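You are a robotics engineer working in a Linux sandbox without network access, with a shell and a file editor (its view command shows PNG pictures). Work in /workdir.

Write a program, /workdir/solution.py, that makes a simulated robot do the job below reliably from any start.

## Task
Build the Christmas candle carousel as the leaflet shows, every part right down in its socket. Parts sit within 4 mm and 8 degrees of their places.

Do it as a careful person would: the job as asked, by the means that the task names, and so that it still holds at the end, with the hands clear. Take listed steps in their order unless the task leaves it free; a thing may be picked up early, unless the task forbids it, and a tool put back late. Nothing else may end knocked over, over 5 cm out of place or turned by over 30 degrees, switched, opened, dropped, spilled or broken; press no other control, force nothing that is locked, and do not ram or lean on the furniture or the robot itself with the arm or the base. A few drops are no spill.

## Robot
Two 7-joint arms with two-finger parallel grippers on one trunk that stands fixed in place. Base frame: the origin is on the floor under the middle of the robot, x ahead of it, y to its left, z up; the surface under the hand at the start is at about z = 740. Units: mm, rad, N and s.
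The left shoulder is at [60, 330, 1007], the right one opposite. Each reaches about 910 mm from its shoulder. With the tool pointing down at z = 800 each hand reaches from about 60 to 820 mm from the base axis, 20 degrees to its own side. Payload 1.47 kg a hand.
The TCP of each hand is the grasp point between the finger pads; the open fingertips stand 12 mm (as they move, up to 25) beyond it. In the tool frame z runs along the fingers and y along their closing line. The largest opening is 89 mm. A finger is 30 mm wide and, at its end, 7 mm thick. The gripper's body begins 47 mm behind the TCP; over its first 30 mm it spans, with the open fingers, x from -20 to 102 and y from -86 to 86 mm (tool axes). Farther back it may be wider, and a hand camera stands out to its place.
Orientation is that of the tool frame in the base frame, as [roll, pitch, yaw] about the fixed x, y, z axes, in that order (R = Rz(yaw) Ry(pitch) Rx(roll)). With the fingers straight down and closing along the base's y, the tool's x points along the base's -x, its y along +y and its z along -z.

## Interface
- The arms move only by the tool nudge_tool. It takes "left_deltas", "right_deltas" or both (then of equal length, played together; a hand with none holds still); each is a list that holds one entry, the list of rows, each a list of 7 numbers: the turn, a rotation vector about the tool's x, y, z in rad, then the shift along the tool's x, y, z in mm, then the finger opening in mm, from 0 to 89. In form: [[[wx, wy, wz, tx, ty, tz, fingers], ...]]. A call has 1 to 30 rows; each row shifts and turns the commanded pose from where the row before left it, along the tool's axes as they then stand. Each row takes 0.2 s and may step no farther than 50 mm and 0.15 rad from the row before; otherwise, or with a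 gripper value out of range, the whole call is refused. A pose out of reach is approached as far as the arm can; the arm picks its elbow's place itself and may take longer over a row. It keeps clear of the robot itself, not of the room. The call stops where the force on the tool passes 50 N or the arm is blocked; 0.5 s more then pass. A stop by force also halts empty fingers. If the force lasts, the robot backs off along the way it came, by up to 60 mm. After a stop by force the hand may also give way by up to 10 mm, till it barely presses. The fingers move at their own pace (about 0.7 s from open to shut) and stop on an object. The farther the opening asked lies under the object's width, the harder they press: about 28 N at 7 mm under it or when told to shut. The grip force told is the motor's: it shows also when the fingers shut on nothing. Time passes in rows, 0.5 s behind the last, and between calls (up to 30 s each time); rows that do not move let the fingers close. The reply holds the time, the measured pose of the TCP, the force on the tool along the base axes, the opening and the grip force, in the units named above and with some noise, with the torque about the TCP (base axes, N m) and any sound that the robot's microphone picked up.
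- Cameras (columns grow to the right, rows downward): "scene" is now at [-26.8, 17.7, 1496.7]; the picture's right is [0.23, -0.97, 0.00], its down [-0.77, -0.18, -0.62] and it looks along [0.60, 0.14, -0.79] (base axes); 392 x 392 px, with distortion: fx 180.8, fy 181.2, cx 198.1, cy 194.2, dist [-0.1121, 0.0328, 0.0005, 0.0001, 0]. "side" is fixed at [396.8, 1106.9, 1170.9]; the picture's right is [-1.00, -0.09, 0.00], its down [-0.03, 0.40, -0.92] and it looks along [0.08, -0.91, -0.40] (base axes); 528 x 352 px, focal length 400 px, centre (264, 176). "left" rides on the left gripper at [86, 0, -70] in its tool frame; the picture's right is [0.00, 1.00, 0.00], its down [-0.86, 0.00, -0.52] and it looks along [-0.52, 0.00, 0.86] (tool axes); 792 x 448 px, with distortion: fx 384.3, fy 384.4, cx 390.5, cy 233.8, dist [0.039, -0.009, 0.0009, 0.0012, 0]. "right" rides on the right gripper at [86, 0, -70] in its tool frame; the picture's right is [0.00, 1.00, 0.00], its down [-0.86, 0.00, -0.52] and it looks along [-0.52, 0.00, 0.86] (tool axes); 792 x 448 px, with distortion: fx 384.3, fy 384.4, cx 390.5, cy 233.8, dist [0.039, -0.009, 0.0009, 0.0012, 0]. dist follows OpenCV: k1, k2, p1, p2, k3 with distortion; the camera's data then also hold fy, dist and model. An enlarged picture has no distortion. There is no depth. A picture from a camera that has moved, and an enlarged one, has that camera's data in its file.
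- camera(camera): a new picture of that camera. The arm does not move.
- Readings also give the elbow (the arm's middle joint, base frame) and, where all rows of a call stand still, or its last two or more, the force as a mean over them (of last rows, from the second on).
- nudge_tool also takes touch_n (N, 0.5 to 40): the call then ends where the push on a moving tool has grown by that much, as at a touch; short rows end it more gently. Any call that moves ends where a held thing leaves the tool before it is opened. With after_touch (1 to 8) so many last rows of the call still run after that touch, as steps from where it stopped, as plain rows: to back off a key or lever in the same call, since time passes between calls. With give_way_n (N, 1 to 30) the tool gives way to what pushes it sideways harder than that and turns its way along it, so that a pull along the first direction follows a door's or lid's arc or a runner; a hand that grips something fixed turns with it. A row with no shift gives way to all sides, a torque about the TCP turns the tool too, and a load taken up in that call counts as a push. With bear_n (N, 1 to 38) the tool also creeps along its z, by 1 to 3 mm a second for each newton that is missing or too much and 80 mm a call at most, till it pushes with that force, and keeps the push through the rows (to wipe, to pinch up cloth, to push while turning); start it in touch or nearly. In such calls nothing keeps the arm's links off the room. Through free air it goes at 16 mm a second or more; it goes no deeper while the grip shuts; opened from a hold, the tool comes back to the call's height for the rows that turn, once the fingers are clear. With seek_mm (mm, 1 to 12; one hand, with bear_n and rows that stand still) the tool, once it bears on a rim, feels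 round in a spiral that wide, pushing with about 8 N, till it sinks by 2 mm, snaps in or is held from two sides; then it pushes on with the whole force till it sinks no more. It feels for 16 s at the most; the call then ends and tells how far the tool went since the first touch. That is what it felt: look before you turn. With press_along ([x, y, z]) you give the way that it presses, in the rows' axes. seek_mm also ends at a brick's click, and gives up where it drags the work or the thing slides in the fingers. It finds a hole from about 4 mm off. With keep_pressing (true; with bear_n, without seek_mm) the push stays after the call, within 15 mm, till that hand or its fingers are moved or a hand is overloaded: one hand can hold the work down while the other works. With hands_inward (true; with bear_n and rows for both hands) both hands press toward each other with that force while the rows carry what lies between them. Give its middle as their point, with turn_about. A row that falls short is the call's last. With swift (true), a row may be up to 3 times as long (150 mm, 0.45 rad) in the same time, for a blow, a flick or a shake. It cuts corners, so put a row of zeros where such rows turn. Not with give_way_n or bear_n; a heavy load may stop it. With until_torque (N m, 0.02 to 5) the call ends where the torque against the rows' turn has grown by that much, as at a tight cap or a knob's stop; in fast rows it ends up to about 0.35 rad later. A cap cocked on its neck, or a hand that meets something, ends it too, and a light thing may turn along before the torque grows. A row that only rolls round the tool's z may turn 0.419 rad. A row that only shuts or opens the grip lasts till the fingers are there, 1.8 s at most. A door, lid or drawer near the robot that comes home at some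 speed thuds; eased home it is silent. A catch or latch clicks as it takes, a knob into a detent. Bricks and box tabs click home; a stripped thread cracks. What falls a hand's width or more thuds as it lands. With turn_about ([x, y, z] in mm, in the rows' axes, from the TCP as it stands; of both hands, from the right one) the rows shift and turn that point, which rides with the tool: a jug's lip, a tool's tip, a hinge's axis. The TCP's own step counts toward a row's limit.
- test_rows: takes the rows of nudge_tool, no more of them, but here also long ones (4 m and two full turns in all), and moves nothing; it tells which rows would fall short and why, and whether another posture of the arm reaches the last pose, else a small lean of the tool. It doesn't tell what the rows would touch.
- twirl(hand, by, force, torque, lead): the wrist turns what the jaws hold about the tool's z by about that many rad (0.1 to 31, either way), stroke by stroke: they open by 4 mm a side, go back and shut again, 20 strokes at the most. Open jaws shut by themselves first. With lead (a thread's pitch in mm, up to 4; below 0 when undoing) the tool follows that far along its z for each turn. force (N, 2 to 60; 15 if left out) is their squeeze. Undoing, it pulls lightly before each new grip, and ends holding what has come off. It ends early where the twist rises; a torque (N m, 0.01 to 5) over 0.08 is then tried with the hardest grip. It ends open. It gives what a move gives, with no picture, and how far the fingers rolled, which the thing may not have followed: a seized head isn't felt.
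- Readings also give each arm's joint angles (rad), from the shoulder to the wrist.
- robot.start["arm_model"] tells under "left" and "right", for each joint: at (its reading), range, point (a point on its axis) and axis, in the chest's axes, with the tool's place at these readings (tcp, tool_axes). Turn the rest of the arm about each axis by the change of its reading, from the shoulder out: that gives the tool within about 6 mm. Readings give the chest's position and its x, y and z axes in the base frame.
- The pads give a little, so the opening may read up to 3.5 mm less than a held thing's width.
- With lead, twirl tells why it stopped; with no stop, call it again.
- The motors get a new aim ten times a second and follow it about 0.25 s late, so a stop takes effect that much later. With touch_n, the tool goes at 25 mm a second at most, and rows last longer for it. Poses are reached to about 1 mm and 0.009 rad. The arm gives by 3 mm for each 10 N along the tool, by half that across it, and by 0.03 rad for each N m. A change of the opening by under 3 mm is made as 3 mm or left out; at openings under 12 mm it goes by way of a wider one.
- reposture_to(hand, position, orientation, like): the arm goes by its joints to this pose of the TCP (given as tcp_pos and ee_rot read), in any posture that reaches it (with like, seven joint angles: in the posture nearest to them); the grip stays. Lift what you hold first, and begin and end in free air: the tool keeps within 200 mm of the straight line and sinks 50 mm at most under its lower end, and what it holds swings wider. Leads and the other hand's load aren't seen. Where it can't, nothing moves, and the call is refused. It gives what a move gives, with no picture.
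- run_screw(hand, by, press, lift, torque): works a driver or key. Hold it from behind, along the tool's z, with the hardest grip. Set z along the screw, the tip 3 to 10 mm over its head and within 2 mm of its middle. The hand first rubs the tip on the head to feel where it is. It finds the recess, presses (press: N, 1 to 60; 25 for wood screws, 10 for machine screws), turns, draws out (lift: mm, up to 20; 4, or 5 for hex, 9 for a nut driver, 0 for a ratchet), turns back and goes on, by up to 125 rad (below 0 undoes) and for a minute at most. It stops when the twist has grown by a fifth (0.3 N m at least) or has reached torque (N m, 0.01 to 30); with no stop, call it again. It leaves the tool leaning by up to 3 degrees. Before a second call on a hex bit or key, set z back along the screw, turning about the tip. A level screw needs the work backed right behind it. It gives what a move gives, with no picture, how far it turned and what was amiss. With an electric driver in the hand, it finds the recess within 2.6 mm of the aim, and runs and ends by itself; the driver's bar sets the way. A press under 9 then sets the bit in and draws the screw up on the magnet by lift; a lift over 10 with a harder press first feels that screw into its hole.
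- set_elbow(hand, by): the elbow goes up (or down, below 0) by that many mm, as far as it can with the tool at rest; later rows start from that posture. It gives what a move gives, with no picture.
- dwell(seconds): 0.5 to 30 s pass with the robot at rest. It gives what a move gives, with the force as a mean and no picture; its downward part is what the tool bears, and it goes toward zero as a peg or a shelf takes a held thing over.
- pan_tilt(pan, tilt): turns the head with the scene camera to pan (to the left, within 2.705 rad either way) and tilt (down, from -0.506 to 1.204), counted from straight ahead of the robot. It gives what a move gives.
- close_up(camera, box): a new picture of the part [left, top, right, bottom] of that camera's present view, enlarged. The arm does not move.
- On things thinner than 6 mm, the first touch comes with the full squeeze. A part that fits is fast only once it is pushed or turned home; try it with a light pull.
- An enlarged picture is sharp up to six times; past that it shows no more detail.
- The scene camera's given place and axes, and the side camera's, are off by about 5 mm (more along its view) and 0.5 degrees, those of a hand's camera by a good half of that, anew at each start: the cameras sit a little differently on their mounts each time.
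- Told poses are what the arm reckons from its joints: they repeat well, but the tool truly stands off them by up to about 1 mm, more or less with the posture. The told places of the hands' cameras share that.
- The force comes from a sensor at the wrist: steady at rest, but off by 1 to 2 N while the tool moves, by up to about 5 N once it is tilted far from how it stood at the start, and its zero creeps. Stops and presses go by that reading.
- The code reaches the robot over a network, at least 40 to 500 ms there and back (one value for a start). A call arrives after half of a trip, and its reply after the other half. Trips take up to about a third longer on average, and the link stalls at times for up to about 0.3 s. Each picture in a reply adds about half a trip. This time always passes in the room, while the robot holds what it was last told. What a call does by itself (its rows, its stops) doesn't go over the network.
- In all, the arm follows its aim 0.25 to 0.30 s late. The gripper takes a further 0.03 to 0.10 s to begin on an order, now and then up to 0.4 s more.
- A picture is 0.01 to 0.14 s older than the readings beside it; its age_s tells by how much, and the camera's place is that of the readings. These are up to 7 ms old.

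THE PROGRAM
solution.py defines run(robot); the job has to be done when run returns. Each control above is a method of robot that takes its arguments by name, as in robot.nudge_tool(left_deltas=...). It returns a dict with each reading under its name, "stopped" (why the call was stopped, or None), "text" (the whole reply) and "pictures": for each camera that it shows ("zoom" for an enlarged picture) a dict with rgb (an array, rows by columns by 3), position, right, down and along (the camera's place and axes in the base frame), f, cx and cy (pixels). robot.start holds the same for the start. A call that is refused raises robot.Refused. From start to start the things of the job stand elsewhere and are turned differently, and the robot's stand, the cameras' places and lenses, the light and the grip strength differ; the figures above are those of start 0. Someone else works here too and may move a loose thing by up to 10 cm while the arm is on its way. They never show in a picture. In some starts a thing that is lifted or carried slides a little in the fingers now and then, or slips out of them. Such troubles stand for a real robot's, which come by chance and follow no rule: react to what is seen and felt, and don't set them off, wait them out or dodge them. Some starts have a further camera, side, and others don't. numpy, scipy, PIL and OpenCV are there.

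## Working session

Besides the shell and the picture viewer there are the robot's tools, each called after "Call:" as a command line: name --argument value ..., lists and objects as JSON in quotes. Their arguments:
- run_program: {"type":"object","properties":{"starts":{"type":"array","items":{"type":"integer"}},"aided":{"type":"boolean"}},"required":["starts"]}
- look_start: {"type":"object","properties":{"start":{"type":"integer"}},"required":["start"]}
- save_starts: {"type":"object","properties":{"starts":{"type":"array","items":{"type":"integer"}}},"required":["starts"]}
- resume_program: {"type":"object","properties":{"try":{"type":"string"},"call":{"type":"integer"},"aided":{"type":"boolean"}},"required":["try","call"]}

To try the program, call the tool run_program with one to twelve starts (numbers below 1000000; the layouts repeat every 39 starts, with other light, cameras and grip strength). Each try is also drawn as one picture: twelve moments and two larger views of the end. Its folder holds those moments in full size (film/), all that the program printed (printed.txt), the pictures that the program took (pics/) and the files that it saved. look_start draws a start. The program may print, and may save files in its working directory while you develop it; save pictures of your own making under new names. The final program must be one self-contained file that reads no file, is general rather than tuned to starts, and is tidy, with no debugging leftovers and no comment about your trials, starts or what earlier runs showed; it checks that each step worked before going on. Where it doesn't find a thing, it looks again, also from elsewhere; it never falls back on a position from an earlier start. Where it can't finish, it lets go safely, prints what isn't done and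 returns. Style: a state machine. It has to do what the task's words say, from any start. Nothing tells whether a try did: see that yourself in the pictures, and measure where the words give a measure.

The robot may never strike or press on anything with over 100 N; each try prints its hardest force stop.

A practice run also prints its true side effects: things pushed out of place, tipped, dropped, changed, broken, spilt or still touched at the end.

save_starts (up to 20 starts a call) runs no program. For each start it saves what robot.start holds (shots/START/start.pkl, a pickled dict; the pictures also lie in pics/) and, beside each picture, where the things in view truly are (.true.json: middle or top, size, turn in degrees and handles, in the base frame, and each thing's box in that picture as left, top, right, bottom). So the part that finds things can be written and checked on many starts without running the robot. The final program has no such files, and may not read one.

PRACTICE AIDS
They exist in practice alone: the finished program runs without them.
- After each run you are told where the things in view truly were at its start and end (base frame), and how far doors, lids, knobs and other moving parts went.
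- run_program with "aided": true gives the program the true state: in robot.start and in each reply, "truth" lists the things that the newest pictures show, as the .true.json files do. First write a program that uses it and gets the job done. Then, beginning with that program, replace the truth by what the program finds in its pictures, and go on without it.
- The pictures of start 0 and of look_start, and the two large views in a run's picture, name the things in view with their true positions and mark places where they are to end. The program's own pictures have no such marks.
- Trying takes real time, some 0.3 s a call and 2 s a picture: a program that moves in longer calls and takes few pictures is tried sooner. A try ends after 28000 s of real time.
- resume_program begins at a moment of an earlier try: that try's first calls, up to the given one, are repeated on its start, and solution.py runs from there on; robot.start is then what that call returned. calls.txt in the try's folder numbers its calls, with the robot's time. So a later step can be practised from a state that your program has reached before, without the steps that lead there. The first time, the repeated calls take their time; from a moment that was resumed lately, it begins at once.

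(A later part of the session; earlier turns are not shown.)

```bash
cd /workdir && cat src/e_find.py
```

```text
# ---------------------------------------------------------------- finding things on the table

TABLE_Z = 740.0
ON_TABLE = (0.01, 0.01, 1.0, 20.0, 20.0, 1.0)


class Chart:
    """The views laid over one another as seen from above, at any height over the table."""

    CELL = 2.5
    CORNER = np.array([100.0, -800.0])
    SHAPE = (720, 440)

    def __init__(self, views, known=(), table=None):
        self.views = views
        self.pictures = [view.materials.copy() for view in views]
        self.levels = {}
        self.off_table = np.zeros(self.SHAPE, bool)
        if table is not None:
            corners = np.round((table - self.CORNER) / self.CELL).astype(np.int32)
            self.off_table = cv2.polylines(cv2.fillConvexPoly(np.ones(self.SHAPE), corners, 0), [corners], True, 0, 16) > 0
        for view, picture in zip(views, self.pictures):
            picture[view.cover(view.screens)] = 255
        self.leave_out(known)

    def leave_out(self, bodies):
        for view, picture in zip(self.views, self.pictures):
            picture[view.cover(bodies)] = 255
        self.levels.clear()

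    def place(self, cells):
        return self.CORNER + self.CELL * np.asarray(cells, float)

    def warp(self, view, picture, height):
        to_world = np.array([[self.CELL, 0, self.CORNER[0]], [0, self.CELL, self.CORNER[1]],
                             [0, 0, TABLE_Z + height], [0, 0, 1]])
        K = np.array([[view.f, 0, view.centre[0]], [0, view.f, view.centre[1]], [0, 0, 1]])
        H = K @ inv(view.T)[:3] @ to_world
        flat_view = cv2.warpPerspective(picture, H, self.SHAPE[::-1], flags=cv2.INTER_NEAREST | cv2.WARP_INVERSE_MAP,
                                        borderValue=255)
        rows, columns = np.ogrid[:self.SHAPE[0], :self.SHAPE[1]]
        flat_view[H[2, 0] * columns + H[2, 1] * rows + H[2, 2] < 20] = 255
        return flat_view

    def level(self, height):
        """For each material, the share of the views that show it in each cell."""
        if height not in self.levels:
            stack = np.array([self.warp(v, p, height) for v, p in zip(self.views, self.pictures)])
            stack[:, self.off_table] = 255
            seen = np.maximum(np.sum(stack != 255, 0), 1)
            self.levels[height] = [(np.sum(stack == m, 0) / seen).astype(np.float32) for m in range(DARK)]
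        return self.levels[height]

    def table(self):
        """The table top's outline."""
        green = cv2.morphologyEx((self.level(0)[TABLE] > 0.6).astype(np.uint8), cv2.MORPH_OPEN, np.ones((7, 7)))
        outlines, _ = cv2.findContours(green, cv2.RETR_EXTERNAL, cv2.CHAIN_APPROX_SIMPLE)
        largest = max(map(cv2.contourArea, outlines))
        corners = np.vstack([o[:, 0] for o in outlines if cv2.contourArea(o) > 0.03 * largest])
        return cv2.convexHull(self.place(corners).astype(np.float32))[:, 0]

    def matches(self, mesh, rest, height, period, count):
        """The best places (score, pose) for a mesh that rests so, judged at this height."""
        points, face = mesh.surface(1.5)
        points, material = apply(rest, points), mesh.material[face]
        order = np.argsort(points[:, 2])
        order = order[points[order, 2] < height + 25]
        points, material = points[order], material[order]
        middle = (points.max(0) + points.min(0)) / 2 * [1, 1, 0]
        extent = np.linalg.norm((points - middle)[:, :2], axis=1).max()
        half = int(extent / self.CELL) + 5
        shares = self.level(height)
        best, best_yaw = np.full(self.SHAPE, -1, np.float32), np.zeros(self.SHAPE, np.float32)
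        for yaw in np.linspace(0, period, int(period * extent / 9) + 1, endpoint=False):
            cells = np.round(((points - middle) @ rot(Z * yaw).T)[:, :2] / self.CELL).astype(int) + half
            plan = np.zeros((2 * half + 1,) * 2, np.uint8)
            plan[cells[:, 1], cells[:, 0]] = material
            rim = (cv2.dilate(plan, np.ones((7, 7))) > 0) & (cv2.dilate(plan, np.ones((3, 3))) == 0)
            areas = np.bincount(plan.ravel(), minlength=DARK)[:DARK] * (np.arange(DARK) != TABLE)
            weights = np.sqrt(areas) / np.sqrt(areas).sum()
            score = 0
            for m in np.nonzero(areas > 0.03 * areas.sum())[0]:
                kernel = (plan == m) * weights[m] / areas[m] - (m == areas.argmax()) * 0.7 * rim / rim.sum()
                score = score + cv2.filter2D(shares[m], -1, kernel.astype(np.float32))
            best_yaw[score > best] = yaw
            best = np.maximum(best, score)
        found = []
        for _ in range(count):
            row, column = np.unravel_index(best.argmax(), self.SHAPE)
            pose = flat(*self.place((column, row)), TABLE_Z, best_yaw[row, column]) @ frame(-middle) @ rest
            found.append((float(best[row, column]), pose))
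            cv2.circle(best, (int(column), int(row)), 7, -1, -1)
        return found

    def best_lean(self, pose):
        """A leaning turntable turned and shifted to where its disc and its shaft show in their colours."""
        points, face = TURNTABLE.mesh.surface(6)
        material = TURNTABLE.mesh.material[face]
        points, material = points[material != RED], material[material != RED]
        weight = 1 / np.bincount(material)[material]
        disc = apply(pose, (0, 0, 27))
        poses = np.array([shifted(turned(pose, Z * yaw, disc), (x, y, 0)) for yaw in np.arange(0, 2 * PI, 0.07)
                          for x in range(-6, 7, 3) for y in range(-6, 7, 3)])
        world = points @ poses[:, :3, :3].transpose(0, 2, 1) + poses[:, None, :3, 3]
        score = np.zeros(len(poses))
        for view, picture in zip(self.views, self.pictures):
            if view.inside(view.project(disc)):
                u, v = np.moveaxis(np.clip(np.round(view.project(world)).astype(int), 0, view.size - 1), -1, 0)
                score += (picture[v, u] == material) @ weight
        return poses[score.argmax()]


def likeness(mesh, pose, views, others=()):
    """The share of the mesh's visible surface that shows in its own colours, and how much of it is seen."""
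    points, face = mesh.surface(3 if mesh.radius < 100 else 6)
    points, normals, material = apply(pose, points), mesh.normal[face] @ pose[:3, :3].T, mesh.material[face]
    agree, total = 0, 0
    for view in views:
        seen = apply(inv(view.T), points)
        facing = np.sum(normals * unit(view.T[:3, 3] - points), 1) > 0.4
        k = np.nonzero(facing & (material != DARK) & (seen[:, 2] > 20) & view.inside(view.pixels(seen)))[0]
        k = k[~view.hidden(seen[k], [(mesh, pose), *others, *view.screens])]
        u, v = np.round(view.pixels(seen[k])).astype(int).T
        agree, total = agree + np.sum(view.materials[v, u] == material[k]), total + len(k)
    return agree / max(total, 1), total / len(points)


def sighting(view, mesh, pose, others, reach):
    """The mesh's edges in a view whose camera may still be off, or None if it does not show well."""
    start = slide_to_edges(view, mesh, pose, (0, 0, 0, 20, 20, 1), reach, others)
    fit = fit_pose(mesh, start, [view], (0.02, 0.02, 0.05, reach, reach, 4), 0.4 * reach, others)
    return fit.matches[0] if fit.share > 0.65 and fit.points > 50 else None


def finger_sighting(view):
    bare = copy.copy(view)
    bare.screens = [block_behind_fingers(view)]
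    match = sighting(bare, finger_mesh(view.gap, pieces=3), view.tool, [], 5)
    return match and (view, *match[1:])


def block_behind_fingers(view):
    tip = fingertip(view.gap)
    return Mesh(block((-16, 16), (-70, 70), (tip - 45, tip - 28), DARK)), view.tool


def adjust_cameras(bodies, views):
    """Corrects the cameras' mounts so that all views agree on the fingers and on the bodies (mesh, pose).

    Each view may itself be off a little, as the told poses are. Returns the bodies' poses.
    """
    spread = []

    def unknown(turn, shift):
        spread.append(np.r_[np.broadcast_to(turn, 3), np.broadcast_to(shift, 3)])
        return len(spread) - 1

    starts = [frame((*pose[:2, 3], TABLE_Z), rot(swing(pose[:3, 2], Z)) @ pose[:3, :3]) for _, pose in bodies]
    of_body = [unknown((0.003, 0.003, 1), (30, 30, 0.3)) for _ in bodies]
    of_camera = {view.camera: unknown(0.006, 2.5) for view in views}
    of_fingers = {view.camera: unknown(0.004, 0.25) for view in views}
    sightings = []
    for view in views:
        c, j = of_camera[view.camera], unknown(0.001, 0.5)
        sightings.append((finger_sighting(view), view.tool, of_fingers[view.camera], unknown(1e-4, 0.1), c))
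        for k, (mesh, pose) in enumerate(bodies):
            sightings.append((sighting(view, mesh, pose, bodies[:k] + bodies[k + 1:], 10), starts[k], of_body[k], j, c))
    spread = np.array(spread)
    x = np.zeros_like(spread)

    def motion(k):
        return frame(x[k, 3:], rot(x[k, :3]))

    for scale in (20, 10, 5, 2, 1, 0.7, 0.7, 0.7):
        information, pull = np.diag(1 / spread.ravel() ** 2), -(x / spread ** 2).ravel()
        for match, start, k, j, c in sightings:
            if match:
                view, points, normal, target, clear, _ = match
                T = inv(view.told @ motion(j) @ motion(c)) @ start @ motion(k)
                seen = apply(T, points)
                miss, slope = edge_misses(view, seen, normal, target)
                of_eye = -np.c_[np.cross(seen, slope), slope]
                J = np.c_[np.cross(points, slope @ T[:3, :3]), slope @ T[:3, :3], of_eye, of_eye]
                weight = clear / (1 + (miss / scale) ** 2) ** 2 / 2
                columns = (6 * np.array([[k], [j], [c]]) + np.arange(6)).ravel()
                information[np.ix_(columns, columns)] += J.T @ (J * weight[:, None])
                pull[columns] += J.T @ (miss * weight)
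        x += np.linalg.solve(information, pull).reshape(-1, 6)
    for camera, c in of_camera.items():
        camera.correction = motion(c)
    return [start @ motion(k) for start, k in zip(starts, of_body)]


def edge_strength(view, mesh, pose, others):
    _, _, points, directions = contour(view, mesh, pose, others, count=200)
    if len(points) == 0:
        return 0.0
    uv, normal = edge_normals(view, pose, points, directions)
    step = max(1.0, 0.8 * view.scale_at(pose[:3, 3]))
    change = view.sample(uv + step * normal, round(step)) - view.sample(uv - step * normal, round(step))
    return np.minimum(np.linalg.norm(change, axis=1), 0.15).mean()


def best_spin(kind, pose, views, others):
    """The pose turned about its own axis to where its rings or holes meet the pictures' edges."""
    poses = [pose @ flat(0, 0, 0, a) for a in np.arange(-kind.period / 2, kind.period / 2, 0.085)]
    return max(poses, key=lambda T: sum(edge_strength(view, kind.mesh, T, others) for view in views))


def locate(kind, pose, views, others, spread, reach):
    """Fits a thing near this pose in the views that show it best. Returns the fit and its likeness."""
    amounts = [likeness(kind.mesh, pose, [view], others)[1] for view in views]
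    best = [views[k] for k in np.argsort(amounts)[::-1][:3] if amounts[k] > max(0.4 * max(amounts), 0.02)]
    if not best:
        return Fit(pose), 0.0
    start = slide_to_edges(best[0], kind.mesh, pose, spread, reach, others)
    if kind in (HUB, TURNTABLE):
        starts = [start]
        if kind is TURNTABLE:
            starts += [turned(T, tilt * heading(k * PI / 3), apply(T, 12 * Z))
                       for T, tilt in ((pose, 0.07), (start, 0.04)) for k in range(6)]
        fits = [fit_pose(kind.mesh, T, best, spread, 4, others, expected=pose) for T in starts]
        start = pose = best_spin(kind, max(fits, key=lambda fit: fit.share).pose, best, others)
    fit = fit_pose(kind.mesh, start, best, spread, 0.6 * reach + 1, others, expected=pose)
    return fit, likeness(kind.mesh, fit.pose, best, others)[0]


def nearest_fit(kind, seat, pose):
    """The seat turned about its axis as near to the pose as the part's shape allows."""
    yaw = bearing_of((inv(seat) @ pose)[:3, 0])
    return seat @ flat(0, 0, 0, yaw - wrap(yaw, kind.period) if kind in (CROSS, VANE) else yaw)


def misfit(kind, seat, pose):
    """How far a part is from sitting in a seat, in mm and rad."""
    error = inv(nearest_fit(kind, seat, pose)) @ pose
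    return norm(error[:3, 3]), norm(rotvec(error[:3, :3]))


class Thing:
    """A thing on the table; a part that is built in also knows its holder and which seat of it it has."""

    def __init__(self, kind, pose):
        self.kind, self.pose = kind, pose
        self.holder, self.seat = None, None

    def __str__(self):
        return f'{self.kind.name} at {self.middle.round().astype(int).tolist()}'

    @property
    def spread(self):
        """How far its pose may be off, by the way in which it stands."""
        standing = self.pose[2, 2] > 0.998 and self.pose[2, 3] < TABLE_Z + 3 and self.kind is not TURNTABLE
        return (0.005, 0.005, 0.2, 8, 8, 0.8) if standing else (0.04, 0.04, 0.2, 8, 8, 1)

    @property
    def body(self):
        return self.kind.mesh, self.pose

    @property
    def middle(self):
        return apply(self.pose, self.kind.mesh.middle)

    def points(self, spacing=4):
        return apply(self.pose, self.kind.mesh.surface(spacing)[0])


class Scene:
    """Everything that is known to stand on the table."""

    KINDS = (LEAFLET, BASE, TURNTABLE, CROSS, POST_RACK, VANE_RACK, POST, CANDLE, STAND, HUB, VANE, TREE)

    def __init__(self):
        self.things = []
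        self.table = None

    def all(self, kind):
        return [thing for thing in self.things if thing.kind is kind]

    def one(self, kind):
        return next(iter(self.all(kind)), None)

    def missing(self):
        return [kind for kind in self.KINDS if len(self.all(kind)) < kind.count]

    def bodies(self, *without):
        return [thing.body for thing in self.things if thing not in without]

    def cloud(self, *without):
        return np.vstack([np.zeros((1, 3))] + [thing.points(12 if thing.kind is LEAFLET else 4)
                                               for thing in self.things if thing not in without])

    def riders(self, holder):
        return [rider for thing in self.things if thing.holder is holder for rider in (thing, *self.riders(thing))]

    def move(self, thing, pose):
        """Gives a thing a new pose; what is built into it goes along."""
        motion = pose @ inv(thing.pose)
        for rider in self.riders(thing):
            rider.pose = motion @ rider.pose
        thing.pose = pose

    def loose(self, kind):
        return [thing for thing in self.all(kind) if not thing.holder]

    def free_seats(self, kind):
        """The poses of the seats for this kind that are still empty, by their numbers."""
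        holder = self.one(SEATS[kind].holder) if kind in SEATS else None
        if not holder or not (holder.holder or holder.kind is BASE):
            return {}
        taken = [thing.seat for thing in self.all(kind)]
        return {k: holder.pose @ pose for k, pose in enumerate(SEATS[kind].poses) if k not in taken}

    def assign(self, thing):
        """Notes the seat in which a part sits, if it does."""
        thing.holder, thing.seat = None, None
        for k, seat in self.free_seats(thing.kind).items():
            distance, angle = misfit(thing.kind, seat, thing.pose)
            if distance < 3.2 and angle < 0.11:
                thing.holder, thing.seat = self.one(SEATS[thing.kind].holder), k

    def on_table(self, point):
        """How far this point lies inside the table's outline."""
        return cv2.pointPolygonTest(self.table, (float(point[0]), float(point[1])), True)

    def is_new(self, kind, pose):
        middle = apply(pose, kind.mesh.middle)
        return self.on_table(middle) > -5 and all(norm(thing.middle - middle) > 12 for thing in self.things)

    def review(self, views, *held):
        """Looks for each thing where it was, and forgets it if it is no longer there."""
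        for thing in sorted(self.things, key=lambda thing: self.KINDS.index(thing.kind)):
            others = self.bodies(thing)
            if thing not in held and likeness(*thing.body, views, others)[1] > 0.1:
                fit, alike = locate(thing.kind, thing.pose, views, others, thing.spread, 5)
                note('   review', thing, (fit.pose - thing.pose)[:3, 3].round(1), round(fit.share, 2), round(alike, 2))  # DBG
                if fit.share > 0.45 and alike > 0.55:
                    self.move(thing, fit.pose)
                else:
                    self.things.remove(thing)
        for thing in sorted(self.things, key=lambda thing: self.KINDS.index(thing.kind)):
            if thing not in held:
                self.assign(thing)

    def search(self, views):
        """Adds the missing things that the views show."""
        chart = Chart(views, self.bodies(), self.table)
        for kind in self.missing():
            slots = [rack.pose @ slot for rack in self.things for held, slot in rack.kind.slots if held is kind]
            self.take_best(kind, [*self.free_seats(kind).values(), *slots], views, chart, (0.03, 0.03, 0.03, 2, 2, 1), 3)
            for rest, height in kind.rests:
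                wanted = kind.count - len(self.all(kind))
                if wanted:
                    upright = rest[2, 2] > 0.999
                    matches = chart.matches(kind.mesh, rest, height, kind.period if upright else 2 * PI, wanted + 2)
                    poses = [pose for score, pose in matches if score > 0.3]
                    if kind is TURNTABLE and not upright:
                        poses = [chart.best_lean(pose) for pose in poses[:2]]
                    if kind is LEAFLET:
                        poses = [pose if pose[0, 0] > 0 else pose @ flat(193, 0, 0, PI) for pose in poses]
                    loose = kind is TURNTABLE or not upright
                    self.take_best(kind, poses, views, chart, (0.06, 0.06, 0.3, 8, 8, 2) if loose else ON_TABLE,
                                   25 if kind is LEAFLET else 8)

    def take_best(self, kind, poses, views, chart, spread, reach):
        found = []
        for pose in poses:
            if self.is_new(kind, pose) and likeness(kind.mesh, pose, views, self.bodies())[0] > 0.35:
                fit, alike = locate(kind, pose, views, self.bodies(), spread, reach)
                DBG > 1 and note('   ', kind.name, fit.pose[:3, 3].round(1), round(fit.share, 2), round(alike, 2), fit.points)  # DBG
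                if fit.share > 0.5 and alike > 0.65 and fit.points > 15:
                    found.append((fit.share + alike, fit.pose))
        for _, pose in sorted(found, key=lambda entry: -entry[0]):
            if kind in self.missing() and self.is_new(kind, pose):
                self.things.append(Thing(kind, pose))
                self.assign(self.things[-1])
                chart.leave_out([(kind.mesh, pose)])
```

```bash
cd /workdir && cat src/f_plan.py
```

```text
# ---------------------------------------------------------------- keeping clear

# The gripper's palm, body, plug, camera bracket and camera, on the side of positive y.
HAND_BOXES = [((-20, 20), (0, 52), (-75, -47)), ((-38, 38), (0, 54), (-150, -75)), ((-56, -30), (0, 18), (-123, -81)),
              ((38, 90), (0, 9), (-125, -88)), ((74, 114), (0, 24), (-102, -64))]
FAR = 30.0
TALLEST = 260.0


def hand_boxes(gap):
    return np.array(finger_boxes(gap)[:5] + HAND_BOXES, np.float32)


def hand_corners(gap):
    corners = np.array([corner for box in hand_boxes(gap) for corner in itertools.product(*box)])
    return np.vstack([corners, corners * [1, -1, 1]])


def carried(poses, points):
    """The points as they lie at each of the poses."""
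    return points @ poses[:, :3, :3].transpose(0, 2, 1) + poses[:, None, :3, 3]


def within(points, low, high):
    return np.logical_and.reduce([(points[:, d] > low[d]) & (points[:, d] < high[d]) for d in range(3)])


def hand_distance(poses, gap, cloud):
    """How near the hand comes to a cloud of points at each pose, up to FAR."""
    boxes, corners = hand_boxes(gap), carried(poses, hand_corners(gap))
    low, high = boxes[..., 0], boxes[..., 1]
    cloud = cloud[within(cloud, corners.min((0, 1)) - FAR, corners.max((0, 1)) + FAR)]
    out = np.full(len(poses), FAR)
    for k, pose in enumerate(poses):
        local = ((cloud - pose[:3, 3]) @ pose[:3, :3]).astype(np.float32)
        local[:, 1] = np.abs(local[:, 1])
        local = local[within(local, low.min(0) - FAR, high.max(0) + FAR)]
        if len(local):
            squares = sum(np.maximum(np.maximum(low[:, d, None] - local[:, d], local[:, d] - high[:, d, None]), 0) ** 2
                          for d in range(3))
            out[k] = min(FAR, np.sqrt(squares.min()))
    return out


def arm_spheres(kinematics, q):
    """Centres and radii of spheres that enclose the arm and its hand; the first two are at the shoulder."""
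    R, p, points, axes = kinematics.forward(q)
    shoulder, elbow, wrist = points[:, 1], points[:, 3], points[:, 5]
    forearm = axes[:, 4] * np.sign(np.sum(axes[:, 4] * (wrist - elbow), 1))[:, None]
    spheres = [(shoulder, 100), (shoulder - 150 * Z, 80), ((shoulder + elbow) / 2, 95), (elbow, 100)]
    spheres += [(wrist - d * forearm, 58) for d in (0, 60, 120, 180, 240)]
    spheres += [(wrist + d * axes[:, 5], 50) for d in (-45, 45)]
    spheres += [(p - d * R[:, :, 2], 46) for d in (175, 225, 265)]
    spheres += [(p + R @ at, radius) for at, radius in (((0, 0, -90), 90), ((90, 0, -85), 40), ((0, 0, -10), 60))]
    return np.stack([centre for centre, _ in spheres], 1), np.array([radius for _, radius in spheres])


class Obstacles:
    """What one arm has to keep clear of: the things on the table, the table, walls behind it and the other arm."""

    def __init__(self, scene, arm, *without):
        self.arm = arm
        self.cloud = scene.cloud(*without)
        self.level = TABLE_Z if scene.things else TABLE_Z + TALLEST
        self.tree = cKDTree(self.cloud)
        across = np.array([-np.inf, np.inf]) if scene.table is None else scene.table[:, 1]
        self.walls = (across.min() - 100, across.max() + 100)
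        other = arm.other
        centres, self.other_radii = arm_spheres(other.kinematics, np.array([other.joints if other.parked is None
                                                                           else other.parked]))
        self.other = centres[0]

    def room(self, q):
        """The room round the arm's links in each posture."""
        centres, radii = arm_spheres(self.arm.kinematics, q)
        apart = np.linalg.norm(centres[:, :, None] - self.other, axis=3) - radii[:, None] - self.other_radii
        own = np.linalg.norm(centres[:, 9:, None] - centres[:, None, :2], axis=3) - radii[9:, None] - radii[:2]
        walls = np.minimum(centres[..., 1] - self.walls[0], self.walls[1] - centres[..., 1]) - radii
        links = centres[:, 2:-3]
        things = np.minimum(self.tree.query(links, distance_upper_bound=100 + FAR)[0], links[..., 2] - self.level)
        return np.minimum.reduce([apart.min((1, 2)) - 20, own.min((1, 2)), walls.min(1), (things - radii[2:-3]).min(1)])

    def hand(self, poses, gap):
        return hand_distance(poses, gap, self.cloud)

    def load(self, poses, points):
        """The room round points that ride with the tool."""
        world = carried(poses, points)
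        return np.minimum(self.tree.query(world, distance_upper_bound=FAR)[0], world[..., 2] - TABLE_Z).min(1)


def height_over_table(poses, gap):
    return carried(poses, hand_corners(gap))[..., 2].min(1) - TABLE_Z


# ---------------------------------------------------------------- ways through the air

def plan_way(obstacles, start, goal, gap, load=None):
    """Tool poses that lead from one posture to another, as low and short as is safe, or None."""
    kinematics = obstacles.arm.kinematics

    def room(q):
        poses = kinematics.poses(q)
        amounts = [obstacles.room(q), obstacles.hand(poses, gap), height_over_table(poses, gap) + TABLE_Z - obstacles.level]
        if load is not None:
            amounts.append(obstacles.load(poses, load))
        return np.minimum.reduce(amounts)

    ends, end_room = kinematics.poses(np.array([start, goal])), room(np.array([start, goal]))
    probes = np.array([(0, 0, 25), (110, 0, -70)] + ([] if load is None else [load[load[:, 2].argmax()]]))

    def is_free(a, b):
        trace = carried(kinematics.poses(np.linspace(a, b, 9)), probes)
        length = np.linalg.norm(np.diff(trace, axis=0), axis=2).sum(0).max()
        q = np.linspace(a, b, int(length / 12) + 3)
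        for part in (q[2::5], q):
            away = np.linalg.norm(carried(kinematics.poses(part), probes)[:, None] - carried(ends, probes), axis=3).max(2)
            needed = np.minimum(np.min(0.75 * end_room - 0.5 + 0.12 * away, axis=1), 22)
            if np.any(room(part) < needed):
                return False
        return True

    def exits(q, pose):
        inward = unit((kinematics.shoulder - pose[:3, 3]) * [1, 1, 0])
        shifts = [up * Z + side for up in (0, 45, 90, 140, 200, 270, 340)
                  for side in (0 * Z, -70 * pose[:3, 2], 60 * inward, 150 * inward) if pose[2, 3] + up < 1200 or up == 0]
        found, reached = kinematics.solve([shifted(pose, shift) for shift in shifts], np.tile(q, (len(shifts), 1)))
        found[0], reached[0] = q, True
        return [(found[k], norm(shifts[k])) for k in np.nonzero(reached)[0] if k == 0 or is_free(q, found[k])]

    if is_free(start, goal):
        corners = [start, goal]
    else:
        pairs = sorted(itertools.product(exits(start, ends[0]), exits(goal, ends[1])),
                       key=lambda pair: np.hypot(pair[0][1], pair[1][1]))
        corners = next(([start, a, b, goal] for (a, _), (b, _) in pairs if is_free(a, b)), None)
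        if corners is None:
            return None
    legs = [np.linspace(a, b, int(np.abs(b - a).max() / 0.11) + 2)
            for a, b in zip(corners, corners[1:]) if np.any(a != b)]
    return list(kinematics.poses(np.vstack(legs or [goal]))[1:])


# ---------------------------------------------------------------- grips

class Grip:
    """Where the tool stands in a part's axes, how wide the part is there, and how poor a hold that is."""

    def __init__(self, pose, width, opening, cost):
        self.pose, self.width, self.opening, self.cost = pose, width, opening, cost


# For each kind: the points to pinch, the camera's azimuths there, the widest that the pads may meet,
# and how much wider the fingers open.
PINCHES = {
    BASE: ([(0, 0, 34)], [0], 16.5, 14),
    TURNTABLE: ([(0, 0, z) for z in (167, 130, 90)], [0], 5, 16),
    TREE: ([(0, 0, z) for z in (15, 22, 28)], [0], 27.5, 10),
    POST: ([(0, 0, z) for z in (113, 67)], [0], 16.5, 12),
    CROSS: ([(*(33 * heading(PI / 4))[:2], 6)], [PI / 4, -3 * PI / 4], 16.5, 12),
    CANDLE: ([(0, 0, z) for z in (56, 45)], [0], 14.5, 11),
    HUB: ([(0, 0, 10)], [0], 56.5, 14),
    VANE: ([(x, 0, 6) for x in (11, 6)], [PI, 0], 8.2, 8)}
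LEANS = (-75, -60, -45, -30, -20, -10, 0, 10, 20, 30, 45, 60, 75, 90)


@functools.lru_cache(maxsize=None)
def grips_of(kind):
    """The sound grips on a kind of part, best first."""
    pinches, azimuths, widest, extra = PINCHES[kind]
    points = kind.mesh.surface(2 if kind is BASE else 1)[0]
    coarse = kind.mesh.surface(3)[0]
    found = []
    for pinch, azimuth, lean, depth in itertools.product(pinches, azimuths, LEANS, (17, 12, 8, 5, 3, 1.5, 0, -3)):
        R = tool_axes(azimuth, np.radians(lean))
        tip = fingertip(widest) - 1.6
        pose = frame(pinch - R[:, 2] * (tip - depth), R)
        x, y, z = apply(inv(pose), points).T
        inset = np.minimum.reduce([14.3 - np.abs(x), tip - z, z - tip + 35])
        between = (inset > 0) & (np.abs(y) < widest / 2 + extra / 2)
        width = 2 * np.abs(y[between]).max(initial=0)
        touch = between & (np.abs(y) > width / 2 - 0.3)
        nearby = (inset > -2) & (np.abs(y) < widest / 2 + extra / 2)
        if (0.8 * widest < width < widest and inset[touch].max() > 2.5 and 2 * np.abs(y[nearby]).max() < width + 0.4
                and hand_distance(pose[None], width + extra, coarse)[0] > 3.4):
            cost = 4 / inset[touch].max() + 8 / (np.hypot(np.ptp(x[touch]), np.ptp(z[touch])) + 3)
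            cost += (lean / 40) ** 2 + 0.3 * pinches.index(pinch) + (kind is VANE) * 1.5 * azimuths.index(azimuth)
            found.append(Grip(pose, width, width + extra, cost))
    kept = []
    for grip in sorted(found, key=lambda grip: grip.cost):
        if all(np.abs((grip.pose - other.pose) * [20, 20, 20, 1]).max() > 1.4 for other in kept):
            kept.append(grip)
    return kept


def makeshift_grips(kind):
    """Grips that do for a short carry: a vane's neck may also be pinched by its edges."""
    grips = list(grips_of(kind))
    for grip, roll in itertools.product(grips_of(kind), np.radians([-15, 15, 30, 45]) if kind is VANE else ()):
        width = 7.9 * np.cos(roll) + 11.65 * abs(np.sin(roll))
        grips.append(Grip(turned(grip.pose, X * roll, 6 * Z), width, width + 8, grip.cost + 1 + 2 * abs(roll)))
    return sorted(grips, key=lambda grip: grip.cost)


def equivalents(kind, pose):
    """The poses that a hand cannot tell from this one."""
    if kind is VANE:
        return [pose]
    if kind is CROSS:
        return [pose @ flat(0, 0, 0, k * PI / 2) for k in range(4)]
    if pose[2, 2] < 0.99:
        pose = pose @ flat(0, 0, 0, bearing_of(pose[2, :3]))
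    flips = [np.eye(4), frame((0, 0, 134), rot(Y * PI))] if kind is POST and abs(pose[2, 2]) < 0.9 else [np.eye(4)]
    return [pose @ flip @ flat(0, 0, 0, k * PI / 12) for flip in flips for k in range(24)]


class Stance:
    """A tool pose at a part, and the posture rise mm above it; index tells which of the part's poses it is for."""

    def __init__(self, index, part, tool, above, rise, cost):
        self.index, self.part, self.tool, self.above, self.rise, self.cost = index, part, tool, above, rise, cost


def stances(obstacles, parts, grip, rise, penalties=0.0, best_only=True):
    """The ways to have this grip on a part in these poses, coming from rise mm above, best first."""
    kinematics = obstacles.arm.kinematics
    tools = np.array(parts) @ grip.pose
    low = height_over_table(tools, grip.width)
    wrist = np.linalg.norm(tools[:, :3, 3] - 247 * tools[:, :3, 2] - kinematics.shoulder, axis=1)
    k = np.nonzero((low > 1.2) & (wrist < 735) & (tools[:, 2, 2] < -0.15))[0]
    if len(k):
        k = k[obstacles.hand(tools[k], grip.opening) > 2.5]
    if len(k) == 0:
        return []
    raised = tools[k] + frame(rise * Z) - np.eye(4)
    q, reached = kinematics.solve(tools[k])
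    above, reached_above = kinematics.solve(raised, q, rounds=10)
    cost = np.maximum(kinematics.strain(q), kinematics.strain(above)) + (1.5 / np.maximum(low, 1) + penalties)[k]
    found = []
    for j in sorted(np.nonzero(reached & reached_above)[0], key=lambda j: cost[j]):
        if best_only and found and cost[j] + 0.2 > found[0].cost:
            break
        line = np.linspace(tools[k[j]], raised[j], int(rise / 12) + 2)
        room = min(obstacles.hand(line, grip.opening).min(), obstacles.room(np.array([q[j], above[j]])).min())
        if room > 2.5:
            found.append(Stance(k[j], parts[k[j]], tools[k[j]], above[j], rise, cost[j] + 8 / room - 8 / FAR))
            found.sort(key=lambda stance: stance.cost)
    return found


class Transfer:
    def __init__(self, thing, arm, grip, pick, place):
        self.thing, self.arm, self.grip, self.pick, self.place = thing, arm, grip, pick, place
        self.cost = grip.cost + pick.cost + place.cost


def plan_transfer(scene, arms, thing, grips, goals, rise, penalties=0.0):
    """The best way for one hand to take a thing and put it in one of the goal poses, or None."""
    best = None
    sources = equivalents(thing.kind, thing.pose)
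    obstacles = {arm: Obstacles(scene, arm, thing) for arm in arms}
    for grip, arm in itertools.product(grips, arms):
        if best and best.cost < 1.5 * grip.cost + 0.5 * (best.cost - best.grip.cost) - 0.5 * best.grip.cost:
            break
        for pick in stances(obstacles[arm], sources, grip, 45)[:1]:
            for place in stances(obstacles[arm], goals, grip, rise, penalties)[:1]:
                best = min(filter(None, [best, Transfer(thing, arm, grip, pick, place)]), key=lambda t: t.cost)
    return best


def free_spots(scene, thing, radius):
    """A grid of places on the table, and the room round a circle of this radius at each."""
    low, high = scene.table.min(0), scene.table.max(0)
    grid = np.array(list(itertools.product(np.arange(low[0], high[0], 12), np.arange(low[1], high[1], 12))))
    room = cKDTree(scene.cloud(thing)[:, :2]).query(grid)[0]
    return grid, np.minimum(room, [scene.on_table(spot) + 15 for spot in grid]) - radius


def distances(arms, spots):
    return [np.linalg.norm(spots - arm.kinematics.shoulder[:2], axis=1) for arm in arms]


def plan_relay(scene, arms, thing, goals, rise, penalties=0.0):
    """Free poses on the table from which a hand could go on to the goals, and the cost of going on."""
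    kind = thing.kind
    rest = kind.rests[0][0]
    middle = apply(rest, kind.mesh.middle) * [1, 1, 0]
    grid, room = free_spots(scene, thing, np.linalg.norm((apply(rest, kind.mesh.V) - middle)[:, :2], axis=1).max())
    far = distances(arms, grid)
    merit = np.minimum(room, 45) - 0.25 * sum(np.maximum(0, d - 560) + np.maximum(0, 420 - d) for d in far)
    merit[room < 8] = -np.inf
    spots = []
    while len(spots) < 6 and merit.max() > -np.inf:
        spots.append(grid[merit.argmax()])
        merit[np.linalg.norm(grid - spots[-1], axis=1) < 90] = -np.inf
    poses = [flat(*spot, TABLE_Z, k * PI / 6) @ frame(-middle) @ rest for spot in spots for k in range(12)]
    costs = np.full(len(poses), np.inf)
    for arm in arms if poses else ():
        obstacles, useful = Obstacles(scene, arm, thing), 0
        for grip in grips_of(kind):
            for place in stances(obstacles, goals, grip, rise, penalties)[:1]:
                picks = stances(obstacles, poses, grip, 45, best_only=False)
                useful += bool(picks)
                for pick in picks:
                    costs[pick.index] = min(costs[pick.index], grip.cost + pick.cost + place.cost)
            if useful == 3:
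                break
    if kind.period == 0 and rest[2, 2] > 0.999 or kind in (HUB, TURNTABLE):
        costs = np.repeat(costs.reshape(-1, 12).min(1), 12)
    return [pose for pose, cost in zip(poses, costs) if cost < np.inf], costs[costs < np.inf]


def better_base_poses(scene, arms):
    """Poses of the base that both hands would reach clearly better than where it stands, or none."""
    base = scene.one(BASE)
    grid, room = free_spots(scene, base, 100)
    spots = np.vstack([base.pose[:2, 3], grid[room > 12]])
    left, right = distances(arms, spots)
    cost = np.maximum(0, np.minimum(left, right) - 550) / 20 + np.maximum(0, left - 570) / 25
    cost += np.clip((right - 600) / 30, 0, 2.5) + np.maximum(0, 450 - np.minimum(left, right)) / 20
    cost[1:] += 2 + 25 / room[room > 12] + np.linalg.norm(spots[1:] - spots[0], axis=1) / 150
    best = cost.argmin()
    if best == 0:
        return []
    nearer = arms[int(right[best] < left[best])].kinematics.shoulder
    return [flat(*spots[best], TABLE_Z, bearing_of(spots[best] - nearer[:2]) + PI / 4 + k * PI / 2) for k in range(4)]


def plan_looks(obstacles, point, distance, gap):
    """Free tool poses from which the camera looks at a point, each with its posture and a cost."""
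    arm = obstacles.arm
    tools = []
    for azimuth, lean in itertools.product(np.arange(0, 2 * PI, PI / 8), np.radians([-15, 0, 15, 30, 50])):
        R = tool_axes(azimuth, lean)
        tools.append(frame(point - R @ apply(arm.mount, (0, -0.15 * distance, distance)), R))
    tools = np.array(tools)
    q, reached = arm.kinematics.solve(tools)
    room = np.minimum.reduce([obstacles.room(q), obstacles.hand(tools, gap), height_over_table(tools, gap)])
    cost = arm.kinematics.strain(q) + 0.2 * np.abs(q - arm.joints).max(1)
    return [(tools[k], q[k], cost[k]) for k in np.nonzero(reached & (room > 20))[0]]
```

```bash
cd /workdir && cat src/g_work.py src/h_job.py
```

```text
# ---------------------------------------------------------------- moving and looking

PARKING = {'left': (330, 420, 1130), 'right': (330, -420, 1130)}
# Where each hand's camera looks over the table from: x, y, azimuth and downward pitch in degrees.
OUTLOOKS = {
    'left': [(430, 470, 0, 90), (720, 450, 0, 90), (560, 480, 100, 80), (580, 170, -90, 90), (560, 170, 0, 70)],
    'right': [(430, -330, 0, 90), (740, -300, 0, 90), (560, -380, -100, 80), (600, -60, 90, 90), (560, -60, 0, 70)]}
IN_HAND = (0.02, 0.04, 0.02, 1.5, 0.5, 1.5)


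def glide(arm, *poses, **options):
    """A move that has to arrive."""
    stopped = arm.move(*poses, **options)
    if not stopped and 1.5 < arm.off(poses[-1])[0] < 15:
        arm.aim = frame(arm.pose[:3, 3], arm.aim[:3, :3])
        stopped = arm.move(poses[-1])
    if stopped or arm.off(poses[-1])[0] > 4:
        raise Trouble(f'the {arm.side} hand did not arrive: {stopped or "out of reach"}')


def travel(scene, arm, pose, posture, opening=None):
    """Takes a hand through the air to a pose, once the other arm is out of the way."""
    if arm.other.parked is not None:
        park(scene, arm.other)
    load = apply(arm.hold, arm.held.kind.mesh.surface(6)[0]) if arm.held else None
    way = plan_way(Obstacles(scene, arm, arm.held), arm.joints, posture, max(arm.gap, opening or 0), load)
    if way is None:
        raise Trouble(f'there is no free way for the {arm.side} hand')
    glide(arm, *way[:-1], pose, step=48, turn=0.145, opening=opening)
    note('   travel', arm.side, len(way), (arm.joints - posture).round(2), np.round(arm.off(pose), 3))  # DBG


def park(scene, arm):
    pose = frame(PARKING[arm.side], tool_axes(0))
    if arm.off(pose)[0] > 10 or arm.parked is None:
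        travel(scene, arm, pose, arm.kinematics.solve([pose])[0][0], None if arm.held else 14)
        arm.parked = arm.joints


def look_over_table(scene, arms):
    views = []
    for arm in arms:
        for x, y, azimuth, pitch in OUTLOOKS[arm.side]:
            R = tool_axes(np.radians(azimuth), np.radians(pitch - 59))
            pose = frame((x, y, 1180) - R @ arm.mount[:3, 3], R)
            travel(scene, arm, pose, arm.kinematics.solve([pose])[0][0], None if arm.held else 14)
            views.append(arm.photo())
            arm.camera.note_green(views[-1].rgb)
    return views


def first_survey(scene, arms):
    views = look_over_table(scene, arms)
    chart = Chart(views)
    landmarks = [(kind.mesh, chart.matches(kind.mesh, *kind.rests[0], kind.period, 1)[0][1])
                 for kind in (BASE, CROSS, HUB, VANE_RACK)]
    adjust_cameras(landmarks, views)
    scene.table = Chart(views).table()
    scene.search(views)


def check_surroundings(scene, view, *known):
    """Raises Trouble if the view shows that a thing is no longer where it was."""
    for thing in scene.things:
        if thing not in known and thing.kind is not LEAFLET:
            alike, amount = likeness(*thing.body, [view], scene.bodies(thing))
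            amount > 0.03 and alike < 0.7 and note('   around', thing, round(alike, 2), round(amount, 2))  # DBG
            if amount > 0.12 and alike < 0.25:
                raise Trouble(f'the {thing} has been moved')


def find_again(scene, thing, views, reach, spread=None, pivot=None):
    """Measures a thing in close views, or raises Trouble if it is not there."""
    others = scene.bodies(thing)
    spread = spread or thing.spread
    if reach > 3:
        fit, alike = locate(thing.kind, thing.pose, views, others, spread, reach)
    else:
        fit = fit_pose(*thing.body, views, spread, reach, others, pivot)
        alike = likeness(thing.kind.mesh, fit.pose, views, others)[0]
    note('   found', thing, (fit.pose - thing.pose)[:3, 3].round(2), np.degrees(rotvec(fit.pose[:3, :3] @ thing.pose[:3, :3].T)).round(1), 'z', fit.pose[2, 3].round(2), round(fit.share, 2), round(alike, 2), fit.points)  # DBG
    if fit.share < 0.4 or alike < 0.4:
        raise Trouble(f'the {thing} is not where it was')
    scene.move(thing, fit.pose)


def measure_hold(scene, arm, view):
    """Finds how the held part sits in the fingers, even after it has slid."""
    thing, axes = arm.held, view.tool[:3, :3]
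    mesh, others = thing.kind.mesh, scene.bodies(thing)
    pinch = apply(inv(arm.hold), (0, 0, 15))
    expected = view.tool @ arm.hold
    fit = fit_pose(mesh, expected, [view], IN_HAND, 1.5, others, pinch, axes=axes)
    if fit.share < 0.8:
        starts = [turned(expected, axes[:, 1] * a, apply(expected, pinch)) for a in np.arange(-0.4, 0.41, 0.1)]
        starts = [slide_to_edges(view, mesh, pose, (0, 0, 0, 5, 5, 5), 10, others) for pose in starts]
        fits = [fit_pose(mesh, pose, [view], 3 * np.array(IN_HAND), 3, others, pinch, axes=axes) for pose in starts]
        fit = max(fit, *fits, key=lambda fit: fit.share)
    hold = inv(view.tool) @ fit.pose
    note('   hold', (apply(hold, pinch) - apply(arm.hold, pinch)).round(2), np.degrees(rotvec(hold[:3, :3] @ arm.hold[:3, :3].T)).round(1), 'y', apply(hold, pinch)[1].round(2), hold[1, 3].round(2), round(fit.share, 2), round(likeness(mesh, fit.pose, [view], others)[0], 2), fit.points)  # DBG
    if fit.share < 0.4:
        raise Trouble(f'the {thing.kind.name} is not to be seen in the hand')
    arm.hold, thing.pose = hold, fit.pose


# ---------------------------------------------------------------- the job

class State(enum.Enum):
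    START = enum.auto()
    SURVEY = enum.auto()
    CHOOSE = enum.auto()
    PICK = enum.auto()
    CARRY = enum.auto()
    INSERT = enum.auto()
    SET_DOWN = enum.auto()
    RELEASE = enum.auto()
    RECOVER = enum.auto()
    INSPECT = enum.auto()
    GIVE_UP = enum.auto()
    DONE = enum.auto()


def hover_height(kind):
    """How far over its seat a part is brought before it is lined up; the cross has the shaft to clear."""
    return 80.0 if kind is CROSS else SEATS[kind].depth + 25.0


class Job:
    """The state machine: each state is a method that returns the next state."""

    def __init__(self, robot):
        readings = dict(robot.start)
        self.arms = [Arm(robot, side, readings) for side in PARKING]
        self.arms[0].other, self.arms[1].other = self.arms[::-1]
        self.scene = Scene()
        self.plan = None
        self.seat = None
        self.relay = False
        self.setbacks = 0

    def step(self, state):
        try:
            return getattr(self, state.name.lower())()
        except Trouble as trouble:
            print(f'{state.name}: {trouble}')
            self.setbacks += 1
            return State.RECOVER if self.setbacks < 3 else State.GIVE_UP

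    def start(self):
        for arm in self.arms:
            glide(arm, shifted(arm.pose, Z * max(0, 1080 - arm.pose[2, 3])))
        for arm in self.arms:
            park(self.scene, arm)
        return State.SURVEY

    def survey(self):
        scene = self.scene
        if scene.table is None:
            first_survey(scene, self.arms)
        else:
            views = look_over_table(scene, self.arms)
            scene.review(views, *[arm.held for arm in self.arms])
            scene.search(views)
        note('   scene', *[f'{t}{"*" if t.holder else ""};' for t in scene.things])  # DBG
        lacking = [kind.name for kind in scene.missing() if kind is BASE or kind in SEATS]
        if lacking:
            raise Trouble(f'not all found: {", ".join(lacking)}')
        return State.CARRY if any(arm.held for arm in self.arms) else State.CHOOSE

    def goals(self, kind):
        """The poses to which a part of this kind may go next, and the number of each one's seat."""
        seats = self.scene.free_seats(kind)
        if kind is not VANE:
            shoulders = np.array([arm.kinematics.shoulder for arm in self.arms])
            k = max(seats, key=lambda k: np.linalg.norm(seats[k][:3, 3] - shoulders, axis=1).min())
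            seats = {k: seats[k]}
        return zip(*[(pose, k) for k, seat in seats.items() for pose in equivalents(kind, seat)])

    def choose(self):
        scene, arms = self.scene, self.arms
        kind = next((kind for kind in SEATS if scene.loose(kind)), None)
        if kind is None:
            return State.INSPECT
        base = scene.one(BASE)
        if not scene.riders(base):
            for pose in better_base_poses(scene, arms)[:1]:
                self.relay, self.plan = True, plan_transfer(scene, arms, base, grips_of(BASE), equivalents(BASE, pose), 30)
                if self.plan:
                    return State.PICK
        goals, _ = self.goals(kind)
        rise = hover_height(kind)
        for thing in scene.loose(kind):
            self.relay, self.plan = False, plan_transfer(scene, arms, thing, grips_of(kind), goals, rise)
            if self.plan:
                return State.PICK
        for thing in scene.loose(kind):
            poses, costs = plan_relay(scene, arms, thing, goals, rise)
            poses = [shifted(pose, 2 * Z) for pose in poses]
            self.relay, self.plan = True, poses and plan_transfer(scene, arms, thing, makeshift_grips(kind), poses, 30, costs)
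            if self.plan:
                return State.PICK
        raise Trouble(f'no hand can take a {kind.name} to its seat')

    def pick(self):
        scene, plan = self.scene, self.plan
        arm, thing, grip = plan.arm, plan.thing, plan.grip
        note('   plan', thing, arm.side, 'relay' * self.relay, 'lean', round(np.degrees(np.arctan2(grip.pose[2, 0], -grip.pose[2, 2]))), 'cost', round(plan.cost, 1))  # DBG
        if thing.kind.period == 0:
            thing.pose = plan.pick.part
        travel(scene, arm, shifted(plan.pick.tool, Z * plan.pick.rise), plan.pick.above, grip.opening)
        view = arm.photo()
        find_again(scene, thing, [view], 8)
        check_surroundings(scene, view, thing)
        tool = nearest_fit(thing.kind, thing.pose, plan.pick.part) @ grip.pose
        arm.settle(shifted(tool, Z * (plan.pick.rise - 6)), tolerance=0.5)
        stopped = arm.shift(Z * (tool - arm.pose)[2, 3], step=5, touch_n=6)
        note('   down', (arm.pose - tool)[:3, 3].round(2), arm.force, stopped)  # DBG
        if stopped and arm.off(tool)[0] > 2.5:
            raise Trouble(f'the fingers met something over the {thing}')
        arm.grip(max(0.0, grip.width - 8), still=3)
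        note('   grip', arm.gap, round(grip.width, 1), arm.reading('grasp_force'), arm.force)  # DBG
        if not -4 < arm.gap - grip.width < 2.5:
            raise Trouble(f'the fingers did not shut on the {thing}')
        hold = inv(arm.pose) @ thing.pose
        arm.held, arm.hold = thing, hold
        glide(arm, shifted(arm.aim, Z * plan.pick.rise), step=8)
        note('   lifted', arm.gap, arm.force)  # DBG
        measure_hold(scene, arm, arm.photo(thing.points()))
        return State.SET_DOWN if self.relay else State.CARRY

    def carry(self):
        scene, arm = self.scene, self.plan.arm
        thing, seats = arm.held, SEATS[arm.held.kind]
        goals, numbers = self.goals(thing.kind)
        grip = Grip(inv(arm.hold), self.plan.grip.width, self.plan.grip.opening, 0)
        places = stances(Obstacles(scene, arm, thing), goals, grip, hover_height(thing.kind))
        if not places:
            raise Trouble(f'the {thing.kind.name} cannot reach its seat as it is held')
        self.plan.place, self.seat = places[0], numbers[places[0].index]
        travel(scene, arm, shifted(places[0].tool, Z * places[0].rise), places[0].above)
        return State.INSERT

    def insert(self):
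        scene, arm = self.scene, self.plan.arm
        thing, kind, seats = arm.held, arm.held.kind, SEATS[arm.held.kind]
        holder, turntable = scene.one(seats.holder), scene.one(TURNTABLE)
        views = []
        hover = arm.aim
        for side in (-30, 30) if kind in (CROSS, HUB) else (0,):
            side and glide(arm, hover @ frame(side * Y))
            views.append(arm.photo())
        measure_hold(scene, arm, views[-1])
        find_again(scene, holder, views, 8)
        if kind is CROSS:
            find_again(scene, turntable, views, 8)
        check_surroundings(scene, views[-1], thing, holder)
        if kind is CROSS:
            top = apply(turntable.pose, (0, 0, SHAFT_TOP))
            self.enter(lambda: frame(top - 15 * turntable.pose[:3, 2], holder.pose[:3, :3]), 15, None, turntable.pose[:3, 2], 0)
            seat = nearest_fit(kind, holder.pose @ seats.poses[0], thing.pose)
            stopped = arm.shift(seat[:3, 3] + (seats.depth + 8) * Z - thing.pose[:3, 3], step=4, touch_n=6)
            note('   centre', arm.force, stopped)  # DBG
        self.enter(lambda: holder.pose @ seats.poses[self.seat], seats.depth, None if kind is HUB else holder, Z, 4)
        return State.RELEASE

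    def enter(self, seat, depth, holder, axis, extra):
        scene, arm = self.scene, self.plan.arm
        thing, kind = arm.held, arm.held.kind
        tip = -depth * Z if kind is VANE else 0 * Z

        def miss():
            return apply(thing.pose, tip) - apply(seat(), tip)

        for attempt in range(3):
            for _ in range(3):
                tool = shifted(nearest_fit(kind, seat(), thing.pose), axis * (depth + 3)) @ inv(arm.hold)
                arm.settle(tool, apply(arm.hold, tip), 0.2 if kind is VANE else 0.4)
                if not holder:
                    break
                view = arm.photo(np.vstack([thing.points(), seat()[:3, 3] + 30 * unit(np.array(list(itertools.product((-1, 1), repeat=3))))]))
                measure_hold(scene, arm, view)
                find_again(scene, holder, [view], 1.5)
                note('   miss', miss().round(2))  # DBG
                if norm(miss()[:2]) < (0.3 if kind is VANE else 0.6):
                    break
            stopped = arm.shift(-axis * (miss()[2] + extra), step=1.5, touch_n=4)
            note('   in', miss().round(2), arm.force, stopped)  # DBG
            if miss()[2] < depth - 3.5:
                break
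            arm.photo()  # DBG
            arm.shift(4 * Z)
        else:
            raise Trouble(f'the {kind.name} does not find its seat')
        if miss()[2] > 1.5 and extra:
            stopped = arm.shift(-axis * (miss()[2] + 6), step=1.5, touch_n=12)
            note('   press', miss().round(2), arm.force, stopped)  # DBG
        if miss()[2] > 3:
            raise Trouble(f'the {kind.name} does not go in')

    def set_down(self):
        scene, plan = self.scene, self.plan
        arm, thing = plan.arm, plan.thing
        tool = nearest_fit(thing.kind, plan.place.part, plan.place.tool @ arm.hold) @ inv(arm.hold)
        travel(scene, arm, shifted(tool, Z * plan.place.rise), plan.place.above)
        glide(arm, shifted(tool, 8 * Z))
        stopped = arm.move(shifted(tool, -2 * Z), step=2, touch_n=3)
        note('   down', (arm.pose - tool)[:3, 3].round(2), arm.force, stopped)  # DBG
        return State.RELEASE

    def release(self):
        scene, plan = self.scene, self.plan
        arm, thing = plan.arm, plan.thing
        arm.held = None
        arm.grip(plan.grip.opening)
        glide(arm, shifted(arm.aim, Z * max(plan.place.rise, 35)), step=10)
        view = arm.photo()
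        if not self.relay:
            find_again(scene, scene.one(SEATS[thing.kind].holder), [view], 6)
        find_again(scene, thing, [view], 6)
        scene.assign(thing)
        if not self.relay:  # DBG
            seat = scene.one(SEATS[thing.kind].holder).pose @ SEATS[thing.kind].poses[self.seat]  # DBG
            error = inv(nearest_fit(thing.kind, seat, thing.pose)) @ thing.pose  # DBG
            note('   seated', thing.kind.name, thing.seat, error[:3, 3].round(2), np.degrees(rotvec(error[:3, :3])).round(1))  # DBG
        if not self.relay and not thing.holder:
            raise Trouble(f'the {thing} does not sit right')
        return State.CHOOSE

    def recover(self):
        return State.GIVE_UP

    def inspect(self):
        for arm in self.arms:
            park(self.scene, arm)
        return State.DONE

    def give_up(self):
        return State.DONE


def run(robot):
    job, state = Job(robot), State.START
    while state is not State.DONE:
        checkpoint(job, state)  # DBG
        state = job.step(state)
```

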